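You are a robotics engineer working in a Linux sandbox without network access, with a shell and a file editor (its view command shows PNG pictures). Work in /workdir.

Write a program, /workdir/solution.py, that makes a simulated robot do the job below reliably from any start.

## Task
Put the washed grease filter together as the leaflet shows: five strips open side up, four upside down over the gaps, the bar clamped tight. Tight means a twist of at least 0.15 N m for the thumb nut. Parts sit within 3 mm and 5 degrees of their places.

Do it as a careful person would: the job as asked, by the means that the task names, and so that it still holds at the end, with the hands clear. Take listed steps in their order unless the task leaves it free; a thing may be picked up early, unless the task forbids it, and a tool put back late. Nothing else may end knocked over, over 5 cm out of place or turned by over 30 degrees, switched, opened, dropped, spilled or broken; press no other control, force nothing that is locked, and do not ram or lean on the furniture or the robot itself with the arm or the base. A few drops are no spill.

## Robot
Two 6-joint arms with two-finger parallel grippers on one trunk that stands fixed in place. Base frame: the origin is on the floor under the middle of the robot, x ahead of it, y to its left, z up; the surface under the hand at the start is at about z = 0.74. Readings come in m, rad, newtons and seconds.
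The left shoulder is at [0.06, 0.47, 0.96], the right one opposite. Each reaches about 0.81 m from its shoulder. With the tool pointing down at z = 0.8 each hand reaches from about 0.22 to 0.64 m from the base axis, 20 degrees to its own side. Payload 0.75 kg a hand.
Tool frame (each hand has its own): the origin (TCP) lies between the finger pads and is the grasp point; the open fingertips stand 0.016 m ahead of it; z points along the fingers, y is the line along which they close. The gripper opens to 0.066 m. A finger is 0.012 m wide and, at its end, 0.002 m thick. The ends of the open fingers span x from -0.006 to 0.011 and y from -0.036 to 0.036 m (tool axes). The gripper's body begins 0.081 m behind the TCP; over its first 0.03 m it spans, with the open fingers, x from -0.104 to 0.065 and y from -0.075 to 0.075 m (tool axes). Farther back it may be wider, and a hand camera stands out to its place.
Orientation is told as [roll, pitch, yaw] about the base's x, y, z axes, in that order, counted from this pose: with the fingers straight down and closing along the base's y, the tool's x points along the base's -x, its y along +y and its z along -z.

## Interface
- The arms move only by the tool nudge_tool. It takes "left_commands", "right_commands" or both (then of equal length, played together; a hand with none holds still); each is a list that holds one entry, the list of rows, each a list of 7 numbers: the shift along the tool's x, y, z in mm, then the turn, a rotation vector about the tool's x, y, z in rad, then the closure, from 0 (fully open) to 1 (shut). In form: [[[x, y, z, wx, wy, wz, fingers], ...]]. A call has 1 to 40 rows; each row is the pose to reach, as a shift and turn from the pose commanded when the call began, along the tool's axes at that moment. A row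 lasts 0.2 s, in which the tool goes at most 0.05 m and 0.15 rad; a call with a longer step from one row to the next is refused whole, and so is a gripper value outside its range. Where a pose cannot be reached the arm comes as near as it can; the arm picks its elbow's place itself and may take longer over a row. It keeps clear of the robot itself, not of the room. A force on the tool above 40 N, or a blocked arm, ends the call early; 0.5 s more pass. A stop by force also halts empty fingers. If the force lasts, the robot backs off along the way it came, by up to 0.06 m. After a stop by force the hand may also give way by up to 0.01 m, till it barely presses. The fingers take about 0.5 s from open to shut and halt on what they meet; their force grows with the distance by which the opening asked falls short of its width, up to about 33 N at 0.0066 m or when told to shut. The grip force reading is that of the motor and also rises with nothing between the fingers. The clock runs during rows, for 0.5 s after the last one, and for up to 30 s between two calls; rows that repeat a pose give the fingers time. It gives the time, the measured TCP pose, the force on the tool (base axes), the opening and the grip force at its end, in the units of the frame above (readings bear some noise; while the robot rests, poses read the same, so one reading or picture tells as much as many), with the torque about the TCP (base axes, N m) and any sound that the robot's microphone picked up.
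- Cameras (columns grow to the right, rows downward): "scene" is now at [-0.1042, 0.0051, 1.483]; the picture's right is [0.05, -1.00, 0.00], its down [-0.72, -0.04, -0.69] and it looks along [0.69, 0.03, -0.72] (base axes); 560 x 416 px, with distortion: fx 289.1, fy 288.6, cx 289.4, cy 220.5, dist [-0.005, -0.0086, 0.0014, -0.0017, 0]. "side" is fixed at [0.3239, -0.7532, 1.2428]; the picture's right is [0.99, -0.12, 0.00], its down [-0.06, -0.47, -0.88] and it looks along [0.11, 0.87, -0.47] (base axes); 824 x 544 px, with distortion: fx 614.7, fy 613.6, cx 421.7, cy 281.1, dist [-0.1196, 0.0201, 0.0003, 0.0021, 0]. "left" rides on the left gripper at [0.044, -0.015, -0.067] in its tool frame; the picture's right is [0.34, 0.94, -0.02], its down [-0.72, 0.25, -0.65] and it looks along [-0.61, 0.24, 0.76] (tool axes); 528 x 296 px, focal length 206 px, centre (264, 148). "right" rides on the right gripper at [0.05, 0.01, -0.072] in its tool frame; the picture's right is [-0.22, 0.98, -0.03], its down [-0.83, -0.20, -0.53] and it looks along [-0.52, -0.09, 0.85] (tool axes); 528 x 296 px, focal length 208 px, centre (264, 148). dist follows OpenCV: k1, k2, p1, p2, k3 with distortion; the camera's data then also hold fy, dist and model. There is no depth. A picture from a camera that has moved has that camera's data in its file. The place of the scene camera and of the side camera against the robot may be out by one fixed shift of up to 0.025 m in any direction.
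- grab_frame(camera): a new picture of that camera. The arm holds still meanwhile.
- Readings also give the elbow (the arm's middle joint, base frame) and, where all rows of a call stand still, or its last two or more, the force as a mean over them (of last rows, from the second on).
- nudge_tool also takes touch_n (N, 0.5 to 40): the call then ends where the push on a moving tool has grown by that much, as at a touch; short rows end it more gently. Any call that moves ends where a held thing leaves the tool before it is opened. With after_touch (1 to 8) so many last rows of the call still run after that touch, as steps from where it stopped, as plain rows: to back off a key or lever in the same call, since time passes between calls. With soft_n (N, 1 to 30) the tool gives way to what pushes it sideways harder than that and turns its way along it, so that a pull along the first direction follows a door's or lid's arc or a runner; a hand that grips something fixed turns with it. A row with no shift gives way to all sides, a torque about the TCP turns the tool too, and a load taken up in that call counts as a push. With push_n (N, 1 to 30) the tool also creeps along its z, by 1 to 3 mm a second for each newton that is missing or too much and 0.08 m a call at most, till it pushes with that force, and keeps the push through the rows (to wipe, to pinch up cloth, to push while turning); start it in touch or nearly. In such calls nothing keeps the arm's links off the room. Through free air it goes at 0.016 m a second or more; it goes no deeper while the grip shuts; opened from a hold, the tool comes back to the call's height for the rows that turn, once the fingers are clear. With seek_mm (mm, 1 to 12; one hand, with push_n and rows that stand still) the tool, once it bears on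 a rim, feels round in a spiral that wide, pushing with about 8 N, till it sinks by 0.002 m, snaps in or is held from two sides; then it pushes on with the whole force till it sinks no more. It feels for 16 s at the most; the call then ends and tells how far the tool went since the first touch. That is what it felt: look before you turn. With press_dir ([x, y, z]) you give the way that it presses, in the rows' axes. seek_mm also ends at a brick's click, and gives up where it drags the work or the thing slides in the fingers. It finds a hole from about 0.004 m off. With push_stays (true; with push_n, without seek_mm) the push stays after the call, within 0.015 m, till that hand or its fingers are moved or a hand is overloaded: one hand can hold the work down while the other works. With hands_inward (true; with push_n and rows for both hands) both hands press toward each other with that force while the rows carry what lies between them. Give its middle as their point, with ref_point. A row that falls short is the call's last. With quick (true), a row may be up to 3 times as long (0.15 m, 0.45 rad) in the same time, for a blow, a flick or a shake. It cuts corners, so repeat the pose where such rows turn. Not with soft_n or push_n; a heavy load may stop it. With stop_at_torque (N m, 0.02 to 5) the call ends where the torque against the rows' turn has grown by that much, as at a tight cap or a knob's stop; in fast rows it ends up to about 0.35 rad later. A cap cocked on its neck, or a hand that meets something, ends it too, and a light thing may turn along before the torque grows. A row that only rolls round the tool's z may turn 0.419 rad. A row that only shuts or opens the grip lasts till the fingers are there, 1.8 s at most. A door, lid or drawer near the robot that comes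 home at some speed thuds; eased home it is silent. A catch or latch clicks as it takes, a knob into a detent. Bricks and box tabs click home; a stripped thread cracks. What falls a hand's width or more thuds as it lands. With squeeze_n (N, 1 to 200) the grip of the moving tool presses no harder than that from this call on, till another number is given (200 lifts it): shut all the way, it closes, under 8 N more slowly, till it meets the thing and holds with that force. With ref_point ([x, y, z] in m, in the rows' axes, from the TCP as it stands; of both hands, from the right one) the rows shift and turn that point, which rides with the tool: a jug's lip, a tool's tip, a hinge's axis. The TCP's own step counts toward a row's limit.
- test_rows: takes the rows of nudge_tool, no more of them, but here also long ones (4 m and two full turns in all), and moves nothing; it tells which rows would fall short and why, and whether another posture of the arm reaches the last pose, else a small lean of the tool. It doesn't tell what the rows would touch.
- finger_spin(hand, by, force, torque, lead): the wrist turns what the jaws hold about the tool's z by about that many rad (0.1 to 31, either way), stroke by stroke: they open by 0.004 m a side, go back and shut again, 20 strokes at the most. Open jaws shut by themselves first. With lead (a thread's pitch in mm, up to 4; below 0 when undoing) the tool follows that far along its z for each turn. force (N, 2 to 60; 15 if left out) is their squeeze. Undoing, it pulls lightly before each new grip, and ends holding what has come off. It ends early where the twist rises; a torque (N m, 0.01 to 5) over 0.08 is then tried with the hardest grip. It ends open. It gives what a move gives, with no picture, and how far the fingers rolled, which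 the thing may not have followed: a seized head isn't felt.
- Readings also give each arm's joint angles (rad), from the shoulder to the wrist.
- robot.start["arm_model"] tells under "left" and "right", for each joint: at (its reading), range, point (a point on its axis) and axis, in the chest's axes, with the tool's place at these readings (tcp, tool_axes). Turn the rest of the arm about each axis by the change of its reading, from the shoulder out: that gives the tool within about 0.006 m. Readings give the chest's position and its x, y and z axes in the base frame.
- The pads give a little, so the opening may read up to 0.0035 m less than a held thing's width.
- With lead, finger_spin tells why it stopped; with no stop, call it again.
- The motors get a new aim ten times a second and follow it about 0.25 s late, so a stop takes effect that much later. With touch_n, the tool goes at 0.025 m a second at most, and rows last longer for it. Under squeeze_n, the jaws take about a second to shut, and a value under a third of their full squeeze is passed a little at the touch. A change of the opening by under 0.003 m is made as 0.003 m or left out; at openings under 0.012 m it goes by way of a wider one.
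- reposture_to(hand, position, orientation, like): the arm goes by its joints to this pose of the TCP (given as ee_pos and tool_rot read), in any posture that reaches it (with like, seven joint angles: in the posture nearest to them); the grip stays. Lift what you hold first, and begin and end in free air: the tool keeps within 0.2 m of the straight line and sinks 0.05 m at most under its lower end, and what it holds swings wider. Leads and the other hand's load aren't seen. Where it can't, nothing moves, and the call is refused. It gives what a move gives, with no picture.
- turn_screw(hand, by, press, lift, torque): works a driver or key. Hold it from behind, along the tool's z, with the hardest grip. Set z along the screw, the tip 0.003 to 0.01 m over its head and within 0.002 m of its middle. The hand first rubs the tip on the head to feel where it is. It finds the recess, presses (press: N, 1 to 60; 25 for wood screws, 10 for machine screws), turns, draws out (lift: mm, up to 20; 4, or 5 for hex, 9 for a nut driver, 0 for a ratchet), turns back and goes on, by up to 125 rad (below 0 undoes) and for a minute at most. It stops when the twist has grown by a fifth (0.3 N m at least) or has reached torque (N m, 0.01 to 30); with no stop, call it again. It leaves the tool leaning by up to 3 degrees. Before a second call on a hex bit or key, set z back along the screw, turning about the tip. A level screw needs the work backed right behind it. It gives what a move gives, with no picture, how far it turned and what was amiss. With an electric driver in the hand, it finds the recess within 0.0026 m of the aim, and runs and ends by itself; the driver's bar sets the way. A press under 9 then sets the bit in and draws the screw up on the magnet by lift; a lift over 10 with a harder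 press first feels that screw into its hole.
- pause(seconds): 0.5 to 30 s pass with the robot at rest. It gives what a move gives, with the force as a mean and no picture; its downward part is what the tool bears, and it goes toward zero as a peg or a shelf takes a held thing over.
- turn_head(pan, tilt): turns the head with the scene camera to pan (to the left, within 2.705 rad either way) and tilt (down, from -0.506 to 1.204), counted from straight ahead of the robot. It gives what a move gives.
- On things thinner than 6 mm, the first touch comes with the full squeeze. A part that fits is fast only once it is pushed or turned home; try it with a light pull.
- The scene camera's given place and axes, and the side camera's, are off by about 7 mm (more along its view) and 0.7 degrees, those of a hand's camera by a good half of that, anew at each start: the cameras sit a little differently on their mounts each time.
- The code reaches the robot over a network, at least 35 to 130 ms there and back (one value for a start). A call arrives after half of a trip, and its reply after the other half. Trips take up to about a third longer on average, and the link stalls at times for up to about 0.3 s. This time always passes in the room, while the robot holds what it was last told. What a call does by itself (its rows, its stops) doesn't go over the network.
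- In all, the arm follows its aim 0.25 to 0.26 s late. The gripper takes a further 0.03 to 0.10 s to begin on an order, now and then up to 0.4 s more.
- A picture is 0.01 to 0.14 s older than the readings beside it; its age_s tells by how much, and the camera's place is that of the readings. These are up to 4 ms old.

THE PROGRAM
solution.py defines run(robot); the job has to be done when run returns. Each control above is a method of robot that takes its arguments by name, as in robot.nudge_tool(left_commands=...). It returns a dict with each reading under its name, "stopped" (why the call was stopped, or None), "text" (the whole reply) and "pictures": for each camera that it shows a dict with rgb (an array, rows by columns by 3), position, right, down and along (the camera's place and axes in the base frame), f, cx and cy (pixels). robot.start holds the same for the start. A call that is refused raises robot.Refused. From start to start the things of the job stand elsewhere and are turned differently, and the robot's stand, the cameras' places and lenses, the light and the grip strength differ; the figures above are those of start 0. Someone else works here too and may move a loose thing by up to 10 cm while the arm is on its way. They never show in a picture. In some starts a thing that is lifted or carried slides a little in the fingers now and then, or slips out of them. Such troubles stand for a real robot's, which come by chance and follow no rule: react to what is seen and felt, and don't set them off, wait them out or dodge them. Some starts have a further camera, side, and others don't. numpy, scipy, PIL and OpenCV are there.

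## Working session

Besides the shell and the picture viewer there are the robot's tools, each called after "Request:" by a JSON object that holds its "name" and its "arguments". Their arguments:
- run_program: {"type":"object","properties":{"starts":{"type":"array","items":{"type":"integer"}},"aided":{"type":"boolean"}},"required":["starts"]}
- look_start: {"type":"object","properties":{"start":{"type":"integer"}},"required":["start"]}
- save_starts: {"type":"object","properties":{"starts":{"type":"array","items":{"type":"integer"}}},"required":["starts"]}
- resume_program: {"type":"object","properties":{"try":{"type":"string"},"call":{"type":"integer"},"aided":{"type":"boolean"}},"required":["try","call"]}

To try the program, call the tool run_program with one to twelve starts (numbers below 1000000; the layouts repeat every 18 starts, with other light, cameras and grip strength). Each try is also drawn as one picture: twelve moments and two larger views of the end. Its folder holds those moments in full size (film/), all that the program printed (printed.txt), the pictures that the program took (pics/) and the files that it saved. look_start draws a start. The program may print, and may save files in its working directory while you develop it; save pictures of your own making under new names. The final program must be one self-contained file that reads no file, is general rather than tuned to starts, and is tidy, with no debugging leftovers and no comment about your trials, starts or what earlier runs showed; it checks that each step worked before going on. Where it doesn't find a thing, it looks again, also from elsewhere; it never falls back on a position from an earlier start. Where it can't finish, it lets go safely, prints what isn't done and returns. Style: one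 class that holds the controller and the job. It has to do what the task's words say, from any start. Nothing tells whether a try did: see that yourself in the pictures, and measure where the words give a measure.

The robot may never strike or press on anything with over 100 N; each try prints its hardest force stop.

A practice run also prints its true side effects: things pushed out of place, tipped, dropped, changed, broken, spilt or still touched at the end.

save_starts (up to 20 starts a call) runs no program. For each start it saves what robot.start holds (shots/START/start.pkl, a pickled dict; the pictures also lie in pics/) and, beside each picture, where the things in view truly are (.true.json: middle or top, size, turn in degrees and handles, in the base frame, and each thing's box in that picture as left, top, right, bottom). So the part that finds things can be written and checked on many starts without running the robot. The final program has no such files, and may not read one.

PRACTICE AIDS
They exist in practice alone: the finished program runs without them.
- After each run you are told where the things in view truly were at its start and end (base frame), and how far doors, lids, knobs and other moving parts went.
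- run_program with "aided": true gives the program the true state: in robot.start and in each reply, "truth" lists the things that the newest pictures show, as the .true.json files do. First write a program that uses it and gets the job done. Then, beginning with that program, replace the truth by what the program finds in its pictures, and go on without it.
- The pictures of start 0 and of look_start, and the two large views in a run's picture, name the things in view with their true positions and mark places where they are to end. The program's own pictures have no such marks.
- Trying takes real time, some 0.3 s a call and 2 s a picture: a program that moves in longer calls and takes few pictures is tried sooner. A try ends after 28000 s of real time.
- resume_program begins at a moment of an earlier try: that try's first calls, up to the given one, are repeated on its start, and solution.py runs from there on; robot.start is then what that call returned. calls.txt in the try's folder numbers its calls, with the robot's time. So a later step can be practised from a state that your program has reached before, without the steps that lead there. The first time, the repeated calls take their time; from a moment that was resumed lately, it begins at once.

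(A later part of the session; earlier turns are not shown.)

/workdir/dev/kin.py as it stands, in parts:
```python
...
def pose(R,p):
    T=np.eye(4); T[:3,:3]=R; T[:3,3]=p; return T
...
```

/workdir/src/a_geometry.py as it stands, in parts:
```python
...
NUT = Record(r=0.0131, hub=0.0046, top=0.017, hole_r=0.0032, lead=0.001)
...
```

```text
truly, at the start (base frame, m): filter frame middle [0.443, 0.138, 0.776], turned -79.0 degrees; baffle strip middle [0.39, 0.294, 0.762], turned -78.0 degrees; baffle strip middle [0.389, 0.357, 0.762], turned 109.0 degrees; baffle strip middle [0.401, 0.408, 0.762], turned 107.0 degrees; baffle strip middle [0.283, 0.528, 0.75], turned -80.0 degrees; baffle strip middle [0.341, 0.486, 0.762], turned 114.0 degrees; baffle strip middle [0.442, -0.054, 0.762], turned -86.0 degrees; baffle strip middle [0.454, -0.1, 0.762], turned 95.0 degrees; baffle strip middle [0.457, -0.157, 0.762], turned 97.0 degrees; baffle strip middle [0.486, -0.211, 0.762], turned -79.0 degrees; clamp bar middle [0.299, 0.099, 0.767], turned 93.0 degrees; thumb nut middle [0.26, 0.279, 0.762], turned -124.0 degrees; thumb nut middle [0.306, -0.117, 0.762], turned -113.0 degrees; filter parts board middle [0.391, 0.118, 0.748], turned -80.0 degrees; leaflet middle [0.693, 0.264, 0.875], turned -70.0 degrees
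truly, at the end (base frame, m): filter frame middle [0.442, 0.138, 0.776], turned -79.0 degrees; baffle strip middle [0.39, 0.294, 0.762], turned -78.0 degrees; baffle strip middle [0.434, 0.183, 0.765], turned 101.0 degrees; baffle strip middle [0.441, 0.137, 0.765], turned 101.0 degrees; baffle strip middle [0.283, 0.528, 0.75], turned -80.0 degrees; baffle strip middle [0.341, 0.486, 0.762], turned 114.0 degrees; baffle strip middle [0.442, -0.054, 0.762], turned -86.0 degrees; baffle strip middle [0.454, -0.1, 0.762], turned 95.0 degrees; baffle strip middle [0.457, -0.157, 0.762], turned 97.0 degrees; baffle strip middle [0.486, -0.211, 0.762], turned -79.0 degrees; clamp bar middle [0.299, 0.099, 0.767], turned 93.0 degrees; thumb nut middle [0.26, 0.279, 0.762], turned -124.0 degrees; thumb nut middle [0.306, -0.117, 0.762], turned -113.0 degrees
                                                                                                                                                                                                                                                                                                                                                                                                                                                                                                                                                                                                                                                                                                                                                                                                                                                                                                                                                                                                                                                                                                                                                                                                                                                                                                                                                                                                                                                                                                                                                                                           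                                                                                                                                                                                                                                                                                                                                                                                                                                                                                                                                                                                                                                                                                                                                                                                                                                                                                                                                                        
calls 511 pics 202 real 1364 cpu 398 robot 1075

start 13: the program ran to its end; ended at 1831 s after 1096 calls; force stops 0; side effects: none; picture: runs/019_start13/film.png
truly, at the start (base frame, m): filter frame middle [0.515, -0.015, 0.78], turned -104.0 degrees; baffle strip middle [0.541, 0.157, 0.765], turned 76.0 degrees; baffle strip middle [0.547, 0.221, 0.765], turned 88.0 degrees; baffle strip middle [0.661, 0.269, 0.765], turned -123.0 degrees; baffle strip middle [0.45, 0.329, 0.765], turned 163.0 degrees; baffle strip middle [0.515, 0.352, 0.765], turned 156.0 degrees; baffle strip middle [0.459, -0.185, 0.765], turned 76.0 degrees; baffle strip middle [0.437, -0.246, 0.765], turned -97.0 degrees; baffle strip middle [0.438, -0.304, 0.765], turned 76.0 degrees; baffle strip middle [0.43, -0.363, 0.765], turned 79.0 degrees; clamp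 bar middle [0.384, 0.002, 0.77], turned 84.0 degrees; thumb nut middle [0.434, 0.198, 0.765], turned -178.0 degrees; thumb nut middle [0.34, -0.172, 0.765], turned -76.0 degrees; filter parts board middle [0.472, -0.005, 0.751], turned -104.0 degrees
truly, at the end (base frame, m): filter frame middle [0.469, -0.029, 0.78], turned -101.0 degrees; baffle strip middle [0.489, 0.065, 0.768], turned 79.0 degrees; baffle strip middle [0.479, 0.018, 0.768], turned 79.0 degrees; baffle strip middle [0.47, -0.029, 0.768], turned -101.0 degrees; baffle strip middle [0.461, -0.076, 0.768], turned 78.0 degrees; baffle strip middle [0.451, -0.123, 0.768], turned -101.0 degrees; baffle strip middle [0.484, 0.042, 0.776], turned -101.0 degrees; baffle strip middle [0.474, -0.004, 0.776], turned 79.0 degrees; baffle strip middle [0.456, -0.099, 0.776], turned 79.0 degrees; baffle strip middle [0.465, -0.054, 0.776], turned 78.0 degrees; clamp bar middle [0.469, -0.028, 0.798], turned 78.0 degrees; thumb nut middle [0.494, 0.094, 0.798], turned 77.0 degrees; thumb nut middle [0.444, -0.153, 0.798], turned 165.0 degrees
                                                                                                                                                                                                                                                                                                                                                                                                                                                                                                                                                                                                                                                                                                                                                                                                                                                                                                                                                                                                                                                                                                                                                                                                                                                                                                                           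                                                                                                                                                                                                                                                                                                                                                                                                                                                                                                                                                                                                                                                                                                                                                                                                                                                                                                                                                                                                                                                                                                                                                                                                                       
calls 1097 pics 262 real 2112 cpu 122 robot 1831

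start 15: the program ran to its end; ended at 2269 s after 1289 calls; force stops 0; side effects: none; picture: runs/019_start15/film.png
truly, at the start (base frame, m): filter frame middle [0.462, 0.101, 0.785], turned -92.0 degrees; baffle strip middle [0.467, 0.277, 0.769], turned 88.0 degrees; baffle strip middle [0.453, 0.329, 0.769], turned 88.0 degrees; baffle strip middle [0.454, 0.399, 0.769], turned 100.0 degrees; baffle strip middle [0.303, 0.428, 0.769], turned 8.0 degrees; baffle strip middle [0.522, 0.55, 0.765], turned -163.0 degrees; baffle strip middle [0.442, -0.078, 0.769], turned 88.0 degrees; baffle strip middle [0.454, -0.137, 0.769], turned 87.0 degrees; baffle strip middle [0.447, -0.186, 0.769], turned 84.0 degrees; baffle strip middle [0.434, -0.274, 0.769], turned 91.0 degrees; clamp bar middle [0.289, 0.032, 0.774], turned 86.0 degrees; thumb nut middle [0.451, 0.459, 0.769], turned -142.0 degrees; thumb nut middle [0.303, -0.197, 0.769], turned -51.0 degrees; filter parts board middle [0.417, 0.103, 0.754], turned -92.0 degrees; leaflet middle [0.729, 0.048, 0.881], turned -91.0 degrees
truly, at the end (base frame, m): filter frame middle [0.46, 0.051, 0.785], turned -102.0 degrees; baffle strip middle [0.438, -0.048, 0.772], turned 78.0 degrees; baffle strip middle [0.471, 0.1, 0.772], turned 78.0 degrees; baffle strip middle [0.461, 0.051, 0.772], turned 78.0 degrees; baffle strip middle [0.449, 0.002, 0.772], turned -102.0 degrees; baffle strip middle [0.481, 0.15, 0.772], turned 78.0 degrees; baffle strip middle [0.476, 0.124, 0.781], turned -101.0 degrees; baffle strip middle [0.444, -0.024, 0.781], turned 78.0 degrees; baffle strip middle [0.455, 0.023, 0.781], turned 78.0 degrees; baffle strip middle [0.464, 0.073, 0.781], turned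 78.0 degrees; clamp bar middle [0.461, 0.051, 0.804], turned 78.0 degrees; thumb nut middle [0.452, 0.459, 0.769], turned -142.0 degrees; thumb nut middle [0.432, -0.08, 0.804], turned 167.0 degrees
                                                                                                                                                                                                                                                                                                                                                                                                                                                                                                                                                                                                                                                                                                                                                                                                                                                                                                                                                                                                                                                                                                                                                                                                                                                                                                                                                                                                                                                                                                                                                                                                                                                                                                                                                                                                                                                                                                                                                                                                                                                                                                                                                                                                                                                                                        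                                                                                                                                                                                                                                                          
calls 1290 pics 357 real 2490 cpu 257 robot 2269

start 10: the program ran to its end; ended at 2092 s after 1183 calls; force stops 0; side effects: none; picture: runs/019_start10/film.png
truly, at the start (base frame, m): filter frame middle [0.429, 0.203, 0.785], turned -80.0 degrees; baffle strip middle [0.376, 0.368, 0.77], turned 100.0 degrees; baffle strip middle [0.377, 0.418, 0.77], turned 100.0 degrees; baffle strip middle [0.374, 0.473, 0.77], turned 104.0 degrees; baffle strip middle [0.456, 0.566, 0.77], turned -69.0 degrees; baffle strip middle [0.266, 0.59, 0.767], turned 123.0 degrees; baffle strip middle [0.456, 0.034, 0.77], turned -87.0 degrees; baffle strip middle [0.46, -0.034, 0.77], turned -81.0 degrees; baffle strip middle [0.478, -0.082, 0.77], turned -83.0 degrees; baffle strip middle [0.475, -0.149, 0.77], turned -70.0 degrees; clamp bar middle [0.304, 0.152, 0.775], turned 100.0 degrees; thumb nut middle [0.225, 0.427, 0.77], turned 44.0 degrees; thumb nut middle [0.517, -0.199, 0.758], turned -3.0 degrees; filter parts board middle [0.388, 0.196, 0.755], turned -80.0 degrees
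truly, at the end (base frame, m): filter frame middle [0.415, 0.067, 0.785], turned -81.0 degrees; baffle strip middle [0.423, 0.02, 0.773], turned 99.0 degrees; baffle strip middle [0.415, 0.068, 0.773], turned 99.0 degrees; baffle strip middle [0.407, 0.116, 0.773], turned 99.0 degrees; baffle strip middle [0.399, 0.164, 0.773], turned -81.0 degrees; baffle strip middle [0.43, -0.028, 0.773], turned 99.0 degrees; baffle strip middle [0.42, 0.043, 0.781], turned -81.0 degrees; baffle strip middle [0.428, -0.006, 0.781], turned -81.0 degrees; baffle strip middle [0.412, 0.09, 0.781], turned -80.0 degrees; baffle strip middle [0.404, 0.139, 0.781], turned -80.0 degrees; clamp bar middle [0.415, 0.067, 0.803], turned 99.0 degrees; thumb nut middle [0.394, 0.194, 0.803], turned 2.0 degrees; thumb nut middle [0.435, -0.059, 0.803], turned -11.0 degrees
                                                                                                                                                                                                                                                                                                                                                                                                                                                                                                                                                                                                                                                                                                                                                                                                                                                                                                                                                                                                                                                                                                                                                                                                                                                                                                                                                                                                                                                                                                                                                                                                  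                                                                                                                                                                                                                                                                                                                                                                                                                                                                                                                                                                                                                                                                                                                                                                                                                                                                                                                                                
calls 1184 pics 345 real 2323 cpu 275 robot 2092
```

```bash
cd /workdir; cat > dev/sum.sh <<'E'
#!/bin/bash
for d in /workdir/runs/$1_start*; do echo "== $(basename $d) moves $(grep -c MOVE $d/printed.txt) holds $(grep -c '   hold' $d/printed.txt)"; grep -E "Setback|at call|Not done|Traceback|Error|UNSEAT|SOUND|NUT|The filter" $d/printed.txt | sed -e 's/; the commanded pose.*//' | cut -c1-150 | sed -z 's/\n   at call/ @/g'; done
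E
chmod +x dev/sum.sh; dev/sum.sh 019
```

```text
== 019_start10 moves 24 holds 27
Setback: the lower strip won't go into its place @ 189
Setback: the lower strip won't go into its place @ 332
Setback: the left arm stopped short: stopped in row 7 (left hand): the held thing left the tool @ 722
   NUT turns 5.0 proof 0.66 height -0.2 [0.14 0.09 0.15 0.08 0.12] [0.31] TRUE [ 2.3  1.  42. ]
   NUT turns 5.0 proof 0.70 height -0.8 [0.12 0.08 0.11 0.09 0.05] [0.01 0.3 ] TRUE [-4.1 -2.8 42. ]
The filter is put together and both nuts are tight.
== 019_start13 moves 20 holds 16
Setback: the left arm stopped short: stopped in row 6 (left hand): the held thing left the tool @ 125
   NUT turns 7.6 proof 0.67 height -0.8 [0.08 0.1  0.11 0.18 0.18 0.13 0.37] [ 0.   -0.05 -0.04  0.25  0.28] TRUE [12.1  3.3 41. ]
   NUT turns 6.7 proof 0.70 height -0.6 [0.14 0.11 0.1  0.08 0.06 0.15 0.44] [-0.01  0.01  0.    0.04  0.33] TRUE [-2.2  3.3 41. ]
The filter is put together and both nuts are tight.
== 019_start15 moves 20 holds 26
Setback: the lower strip won't go into its place @ 243
Setback: the lower strip won't go into its place @ 475
   UNSEATED 0.92 [-0.1 -2.1 -0.6  3.7 -1.   5.5] TRUE [ 3.2  1.3 21. ]
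Setback: the fingers didn't get down round the nut @ 1018
Setback: the fingers didn't get down round the nut @ 1150
Setback: the frame isn't where it was @ 1278
Not done: a nut isn't tight; a nut isn't in its place
== 019_start2 moves 24 holds 36
Setback: the lower strip won't go into its place @ 265
   UNSEATED 0.88 [-0.4 -3.  -0.6  5.2  1.6  3.8] TRUE [ 2.3 -0.3 20. ]
   UNSEATED 0.86 [-0.3 -2.5 -0.5  5.3  2.   9.6] TRUE [ 2.2 -1.2 20. ]
   UNSEATED 0.78 [-0.8  2.6 -0.6 -3.6  3.9  0.6] TRUE [-2.9 -1.9 20. ]
   UNSEATED 0.79 [-0.7 -2.1 -0.2 -0.3  0.3 -3.8] TRUE [ 1.8 -1.5 20. ]
   UNSEATED 0.78 [-0.6  3.  -0.7 -2.8  3.6  3.5] TRUE [-2.8 -0.9 20. ]
   UNSEATED 0.78 [-0.7  2.9 -0.7 -2.6  3.1 -3.2] TRUE [-2.8 -0.8 20. ]
Setback: the left arm stopped short: stopped in row 4 (left hand): the held thing left the tool @ 786
Setback: the nut won't go into its place @ 912
   NUT turns 6.7 proof 0.67 height -0.9 [0.14 0.07 0.14 0.1  0.12 0.04 0.09] [-0.04  0.33] TRUE [-3.   4.1 43. ]
Setback: the nut won't go into its place @ 1205
   NUT turns 6.6 proof 0.58 height -1.7 [0.04 0.11 0.08 0.12 0.11 0.1  0.11] [0.28] TRUE [ 6.  -8.8 43. ]
The filter is put together and both nuts are tight.
== 019_start3 moves 20 holds 26
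   UNSEATED 0.90 [ 0.7 -2.1 -0.3  3.8  0.7  4.7] TRUE [ 2.7  0.8 18. ]
Setback: the bar isn't where it was @ 528
Setback: the nut won't go into its place @ 724
Setback: the frame isn't where it was @ 949
Setback: the fingers didn't close on the nut @ 1027
Setback: the fingers didn't close on the nut @ 1106
Not done: a nut isn't tight; a nut isn't in its place
== 019_start4 moves 21 holds 24
Setback: the lower strip won't go into its place @ 260
Setback: the lower strip has turned too far in the fingers @ 418
   NUT turns 6.5 proof 0.62 height -1.3 [0.15 0.04 0.08 0.09 0.13 0.1  0.11] [0.29] TRUE [ 3.7 -1.7 41. ]
Setback: the fingers didn't get down round the nut @ 894
   NUT turns 6.4 proof 0.67 height -0.5 [0.15 0.11 0.09 0.14 0.05 0.08 0.09] [0.27] TRUE [-3.1 -1.8 41. ]
The filter is put together and both nuts are tight.
== 019_start5 moves 9 holds 5
Setback: the right arm stopped short: stopped in row 9 (right hand): the held thing left the tool @ 282
Setback: neither hand can bring a lower strip to its place @ 349
Setback: neither hand can bring a lower strip to its place @ 416
Setback: neither hand can bring a lower strip to its place @ 483
Setback: neither hand can bring a lower strip to its place @ 550
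Not done: a lower strip isn't in its place; a lower strip isn't in its place; a upper strip isn't in its place; a upper strip isn't in its place; a up
== 019_start7 moves 12 holds 2
Setback: the lower strip isn't where it was @ 179
Setback: the lower strip isn't where it was @ 259
Setback: the lower strip isn't where it was @ 337
Setback: the lower strip isn't where it was @ 416
Setback: the lower strip isn't where it was @ 500
Not done: a lower strip isn't in its place; a lower strip isn't in its place; a lower strip isn't in its place; a upper strip isn't in its place; a up
== 019_start8 moves 22 holds 21
Setback: the lower strip has turned too far in the fingers @ 158
Setback: the fingers didn't close on the lower strip @ 242
   UNSEATED 0.82 [-0.6 -2.6 -0.2  6.6  0.3  0.4] TRUE [ 3.2 -1.  18. ]
   UNSEATED 0.86 [-0.6 -2.4 -0.   5.8  0.8 -8.9] TRUE [ 2.8 -0.4 18. ]
   UNSEATED 0.91 [-0.3 -2.5  0.1  5.1  0.8 -6.8] TRUE [ 2.8 -0.3 18. ]
   UNSEATED 0.91 [-0.2 -2.8  0.1  6.1  0.7 -2.4] TRUE [ 2.9  0.6 18. ]
   UNSEATED 0.90 [ -0.1  -2.1  -0.    4.8   0.6 -11.7] TRUE [ 1.3  0.9 18. ]
   UNSEATED 0.85 [  0.1  -2.    0.    1.8  -1.4 -10.1] TRUE [ 0.9  0.9 18. ]
Setback: the fingers didn't close on the nut @ 1163
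Setback: the frame isn't where it was @ 1288
Setback: the fingers didn't get down round the nut @ 1380
Not done: a nut isn't tight; a nut isn't in its place
```

```bash
cd /workdir && cat > dev/ctx.sh <<'E'
#!/bin/bash
# ctx.sh run_start call : the move that led to the setback at call
awk -v c="at call $2\$" '/^MOVE|^SCREW/{buf=""} {buf=buf"\n"$0} $0~c{print buf; exit}' /workdir/runs/$1/printed.txt | grep -v -E "^ *$|   [lunb] 0" | cut -c1-120
E
chmod +x dev/ctx.sh; dev/ctx.sh 019_start10 189; dev/ctx.sh 019_start15 243;  dev/ctx.sh 019_start2 265; dev/ctx.sh 019_start4 260 | head -12; dev/ctx.sh 019_start8 158
```

```text
MOVE lower strip left cost 0.0 lean 0.00 [0. 0. 5.] seat 49 call 129
   found err [-12.3  -2.8  -1. ] tilt 0/0 0.81 0.81 moved 4.1
   settle 2 [1.  0.7 1.1]
   down [-0.3  0.6  0.4]
   gap 30.2 of 31.1 32.9
   hold 0.71 [ 0.8 -0.9 -0.9 10.5 11.1 -1.2] err [-14.1  -3.2   0.3] tilt 1/1
   frame 0.64 431 [ 0.2  0.4 -0.3]
   settle 4 [-0.  -0.  -0.4  0.1 -0.6 -0.5]
   in [ 0.6 -1.3  2. ] [0.8, -1.1, 5.0]
   in [ 3.8 -0.8 12.1] [-2.3, 2.4, 23.8]
   hold 0.67 [  -1.1    0.4   -0.3   -5.2 -152.     8. ] err [-13.7  -2.2  -1.8] tilt 8/10
   frame 0.65 433 [-0.1  0.1  0.9]
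   settle 3 [ 0.5  0.9 -0.2  0.5  1.  -0.5]
   in [ 1.  -1.4  2.1] [-7.1, 2.8, 2.9]
   in [ 0.5 -3.8 11.1] [-12.9, 4.9, 18.3]
   hold 0.76 [   3.3    0.2    0.8    7.1 -155.8   -8.4] err [-16.9  -3.3  -5.8] tilt 17/19
   frame 0.64 429 [ 0.1 -0.1 -1.1]
   settle 3 [ 0.3 -0.5 -0.4  0.3 -0.4 -0.1]
   in [-0.2 -2.4  3.3] [-7.8, 2.5, 2.5]
   in [-0.3 -5.  11.5] [-13.5, 4.3, 17.7]
   hold 0.73 [  -0.8   -0.1    0.    -3.5 -145.8   -1.7] err [-15.1  -2.6  -8.3] tilt 25/28
   frame 0.63 466 [ 0. -0. -0.]
   settle 2 [ 0.6 -0.5  1.   0.5 -0.5  1.1]
   in [ 0.5 -1.2  3. ] [-7.0, 1.9, 3.8]
   in [-1.7 -3.6 11.5] [-13.8, 5.7, 16.2]
   hold 0.71 [   0.4   -0.2    0.8    1.8 -155.1  -17.9] err [-14.7  -3.3 -11.1] tilt 34/37
   frame 0.65 461 [-0.1 -0.1  0.1]
   settle 5 [ 0.5 -0.1  1.2  0.5 -0.1  1.3]
   in [-0.5 -2.6  3.4] [-8.8, 3.1, 3.5]
   in [-2.8 -4.4 12.1] [-15.2, 4.4, 16.8]
Setback: the lower strip won't go into its place
   at call 189
MOVE lower strip left cost 0.1 lean 0.00 [0. 0. 6.] seat -51 call 181
   found err [ 0.5 -0.5  1.6] tilt 16/0 0.86 0.73 moved 5.1
   settle 2 [ 1.  -0.3 -0.6]
   down [-3.   0.2 -1.9]
   gap 32.9 of 32.4 33.3
   hold 0.61 [   0.1   -0.1    5.1  122.7 -182.7   -3.3] err [ 3.6 -0.7 -1. ] tilt 13/3
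   frame 0.65 449 [ 0.2  0.5 -1. ]
   settle 5 [-0.2  1.   0.4 -0.2  1.1  0.3]
   in [ 1.6 -1.6  7.4] [4.2, -4.3, 5.7]
   hold 0.54 [ -2.4   0.2   1.   14.6 -45.5 -14. ] err [ 1.2 -0.2 -4.8] tilt 16/9
   frame 0.65 454 [ 0.  -0.3 -0.2]
   settle 3 [ 1.  -0.   1.1  1.  -0.3  1. ]
   in [ 1.8 -0.7  6.9] [4.1, -3.5, 8.4]
   hold 0.57 [-0.9  0.1  0.5  1.9 -8.8 -6. ] err [ 0.6 -0.2 -4.1] tilt 16/10
   frame 0.67 463 [0.1 0.1 0.1]
   settle 5 [ 0.1 -1.4  3.2  0.1 -1.1  2.6]
   in [ 1.6 -1.8  6.1] [3.4, -3.2, 6.9]
   hold 0.57 [  0.8   0.2  -0.8  -7.6 -62.1  -1.7] err [ 1.2 -0.4 -3.4] tilt 19/11
   frame 0.64 452 [-0.1 -0.1 -0.3]
   settle 4 [-0.5  0.7 -0.9 -0.5  0.3 -0.4]
   in [ 4.  -0.   6.8] [1.6, -2.0, 10.1]
   hold 0.64 [ -0.8  -0.9  -3.5  39.6  50.3 -27.3] err [ 1.   0.5 -1.7] tilt 18/14
   frame 0.67 472 [-0.  -0.1 -0.8]
   settle 5 [-0.2  0.2 -2.4 -0.2  0.1 -2.4]
   in [-3.5 -2.5  2.2] [0.5, -0.2, 9.2]
   in [ 3.9 -3.2 17.5] [-2.9, 2.8, 18.3]
Setback: the lower strip won't go into its place
   at call 243
MOVE lower strip left cost 1.1 lean 0.00 [  0. -15.   5.] seat 99 call 206
   found err [-4.  -6.3 -0.9] tilt 0/0 0.84 0.84 moved 5.8
   settle 4 [-0.  -0.1 -0.3]
   down [0.9 0.4 0.6]
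   gap 1.1 of 1.3 28.5
   hold 0.74 [ -5.2  -0.1   1.6 115.2  -5.   -3.2] err [-0.  -0.4 -3.1] tilt 6/1
   frame 0.54 488 [-0.1 -0.3 -2.5]
   settle 3 [-0.  -0.3 -0.7 -0.  -0.4 -0.9]
   in [1.3 0.4 1.9] [-6.9, 5.6, 1.0]
   in [-0.6  0.5  6.3] [-12.6, 8.6, 9.1]
   hold 0.69 [ -0.4   0.   -0.8   7.4 -11.5   1.7] err [ 0.4  0.3 -2.8] tilt 7/0
   frame 0.56 527 [ 0.2 -0.2 -0.5]
   settle 1 [-0.   0.4  0.9 -0.1  0.4  1.6]
   in [1.6 0.7 3.2] [-7.0, 6.3, 2.1]
   in [-1.  -0.1  7.3] [-12.2, 9.2, 10.3]
   hold 0.71 [  0.1  -0.2   0.1  -3.5 -14.7  -1. ] err [-0.6 -0.1 -2.5] tilt 7/1
   frame 0.55 523 [-0.6  0.  -0.1]
   settle 4 [-0.4 -0.5  0.5 -0.4  0.2  0.1]
   in [1.9 0.4 2.9] [-6.0, 4.9, 1.4]
   in [-0.8 -0.3  7.1] [-11.9, 8.7, 9.0]
   hold 0.71 [ -0.1   0.1  -0.1   8.8 -11.    2. ] err [-0.3 -0.6 -2.5] tilt 7/1
   frame 0.55 511 [-0.8 -0.4  1.5]
   settle 1 [0.2 0.4 0.5 0.2 0.5 0.5]
   in [2.4 0.8 2.1] [-6.4, 5.9, 0.6]
   in [-0.1 -0.1  8. ] [-13.0, 8.7, 12.4]
   hold 0.70 [ -0.4  -0.1   0.    2.8 -13.4  -1. ] err [ 0.2 -0.4 -2.6] tilt 8/2
   frame 0.54 527 [-0.7 -0.3  1.5]
   settle 4 [-0.7  0.5  0.9 -0.7  0.4  0.6]
   in [3.6 1.  2.5] [-5.9, 5.4, 3.3]
   in [ 0.9 -0.7  7.8] [-13.4, 8.7, 9.3]
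Setback: the lower strip won't go into its place
   at call 265
MOVE lower strip left cost 1.0 lean 0.00 [  0. -15.   5.] seat 96 call 206
   found err [ 5.2  0.1 -0.1] tilt 0/0 0.80 0.80 moved 0.2
   settle 2 [ 0.8 -0.9  0.6]
   down [ 2.2 -0.6  1.7]
   gap 1.1 of 1.3 24.4
   hold 0.77 [  1.7  -0.1   0.7 117.  -11.3  -2.2] err [-0.1  0.4 -3.3] tilt 6/0
   frame 0.55 444 [ 0.1  0.  -2.3]
   settle 1 [-0.1  0.3 -0.2 -0.1  0.2 -0.4]
   in [ 1.  -0.3  0. ] [-5.9, 5.3, 1.0]
   in [-0.  -0.1  6.1] [-10.7, 8.8, 10.2]
   hold 0.79 [ -0.2  -0.2   2.   10.9 -20.1   2.7] err [ 0.1  0.2 -2. ] tilt 7/1
   frame 0.52 446 [-0.8 -0.7  0.1]
MOVE lower strip left cost 0.0 lean 0.00 [0. 0. 3.] seat 44 call 123
   found err [-5.9  1.2  0.2] tilt 0/0 0.74 0.74 moved 5.8
   settle 1 [0.3 0.3 0.4]
   down [-0.5 -0.1  0. ]
   gap 27.2 of 28.1 20.7
   hold 0.74 [-0.1 -0.2  0.7  5.3  5.2 -5. ] err [-5.  -0.4  2. ] tilt 1/0
   frame 0.64 555 [0.7 0.1 0.7]
   settle 3 [-0.5  0.3 -0.1 -0.4 -0.  -0.9]
   in [-0.6 -1.1  1.9] [-10.8, 10.4, 2.3]
   in [-0.3 -4.3 11.4] [-13.1, 12.3, 10.8]
   hold 0.71 [  -1.4   -0.2   -1.4   17.2 -110.9   -5.5] err [-2.1 -2.2 -0.7] tilt 6/8
   frame 0.66 561 [-2.4 -1.8  6. ]
   settle 5 [ 1.7 -0.1  0.1  1.6  0.2  0.7]
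   in [-0.6 -1.9  3.9] [-12.9, 13.6, 2.9]
   in [-0.5 -5.8 11.9] [-13.8, 11.4, 9.2]
   hold 0.67 [   2.    -0.6    0.2   17.  -102.1    1.6] err [-2.8 -3.7 -0.3] tilt 12/14
   frame 0.66 573 [-3.4 -3.2  3.2]
Setback: the lower strip has turned too far in the fingers
   at call 158
```

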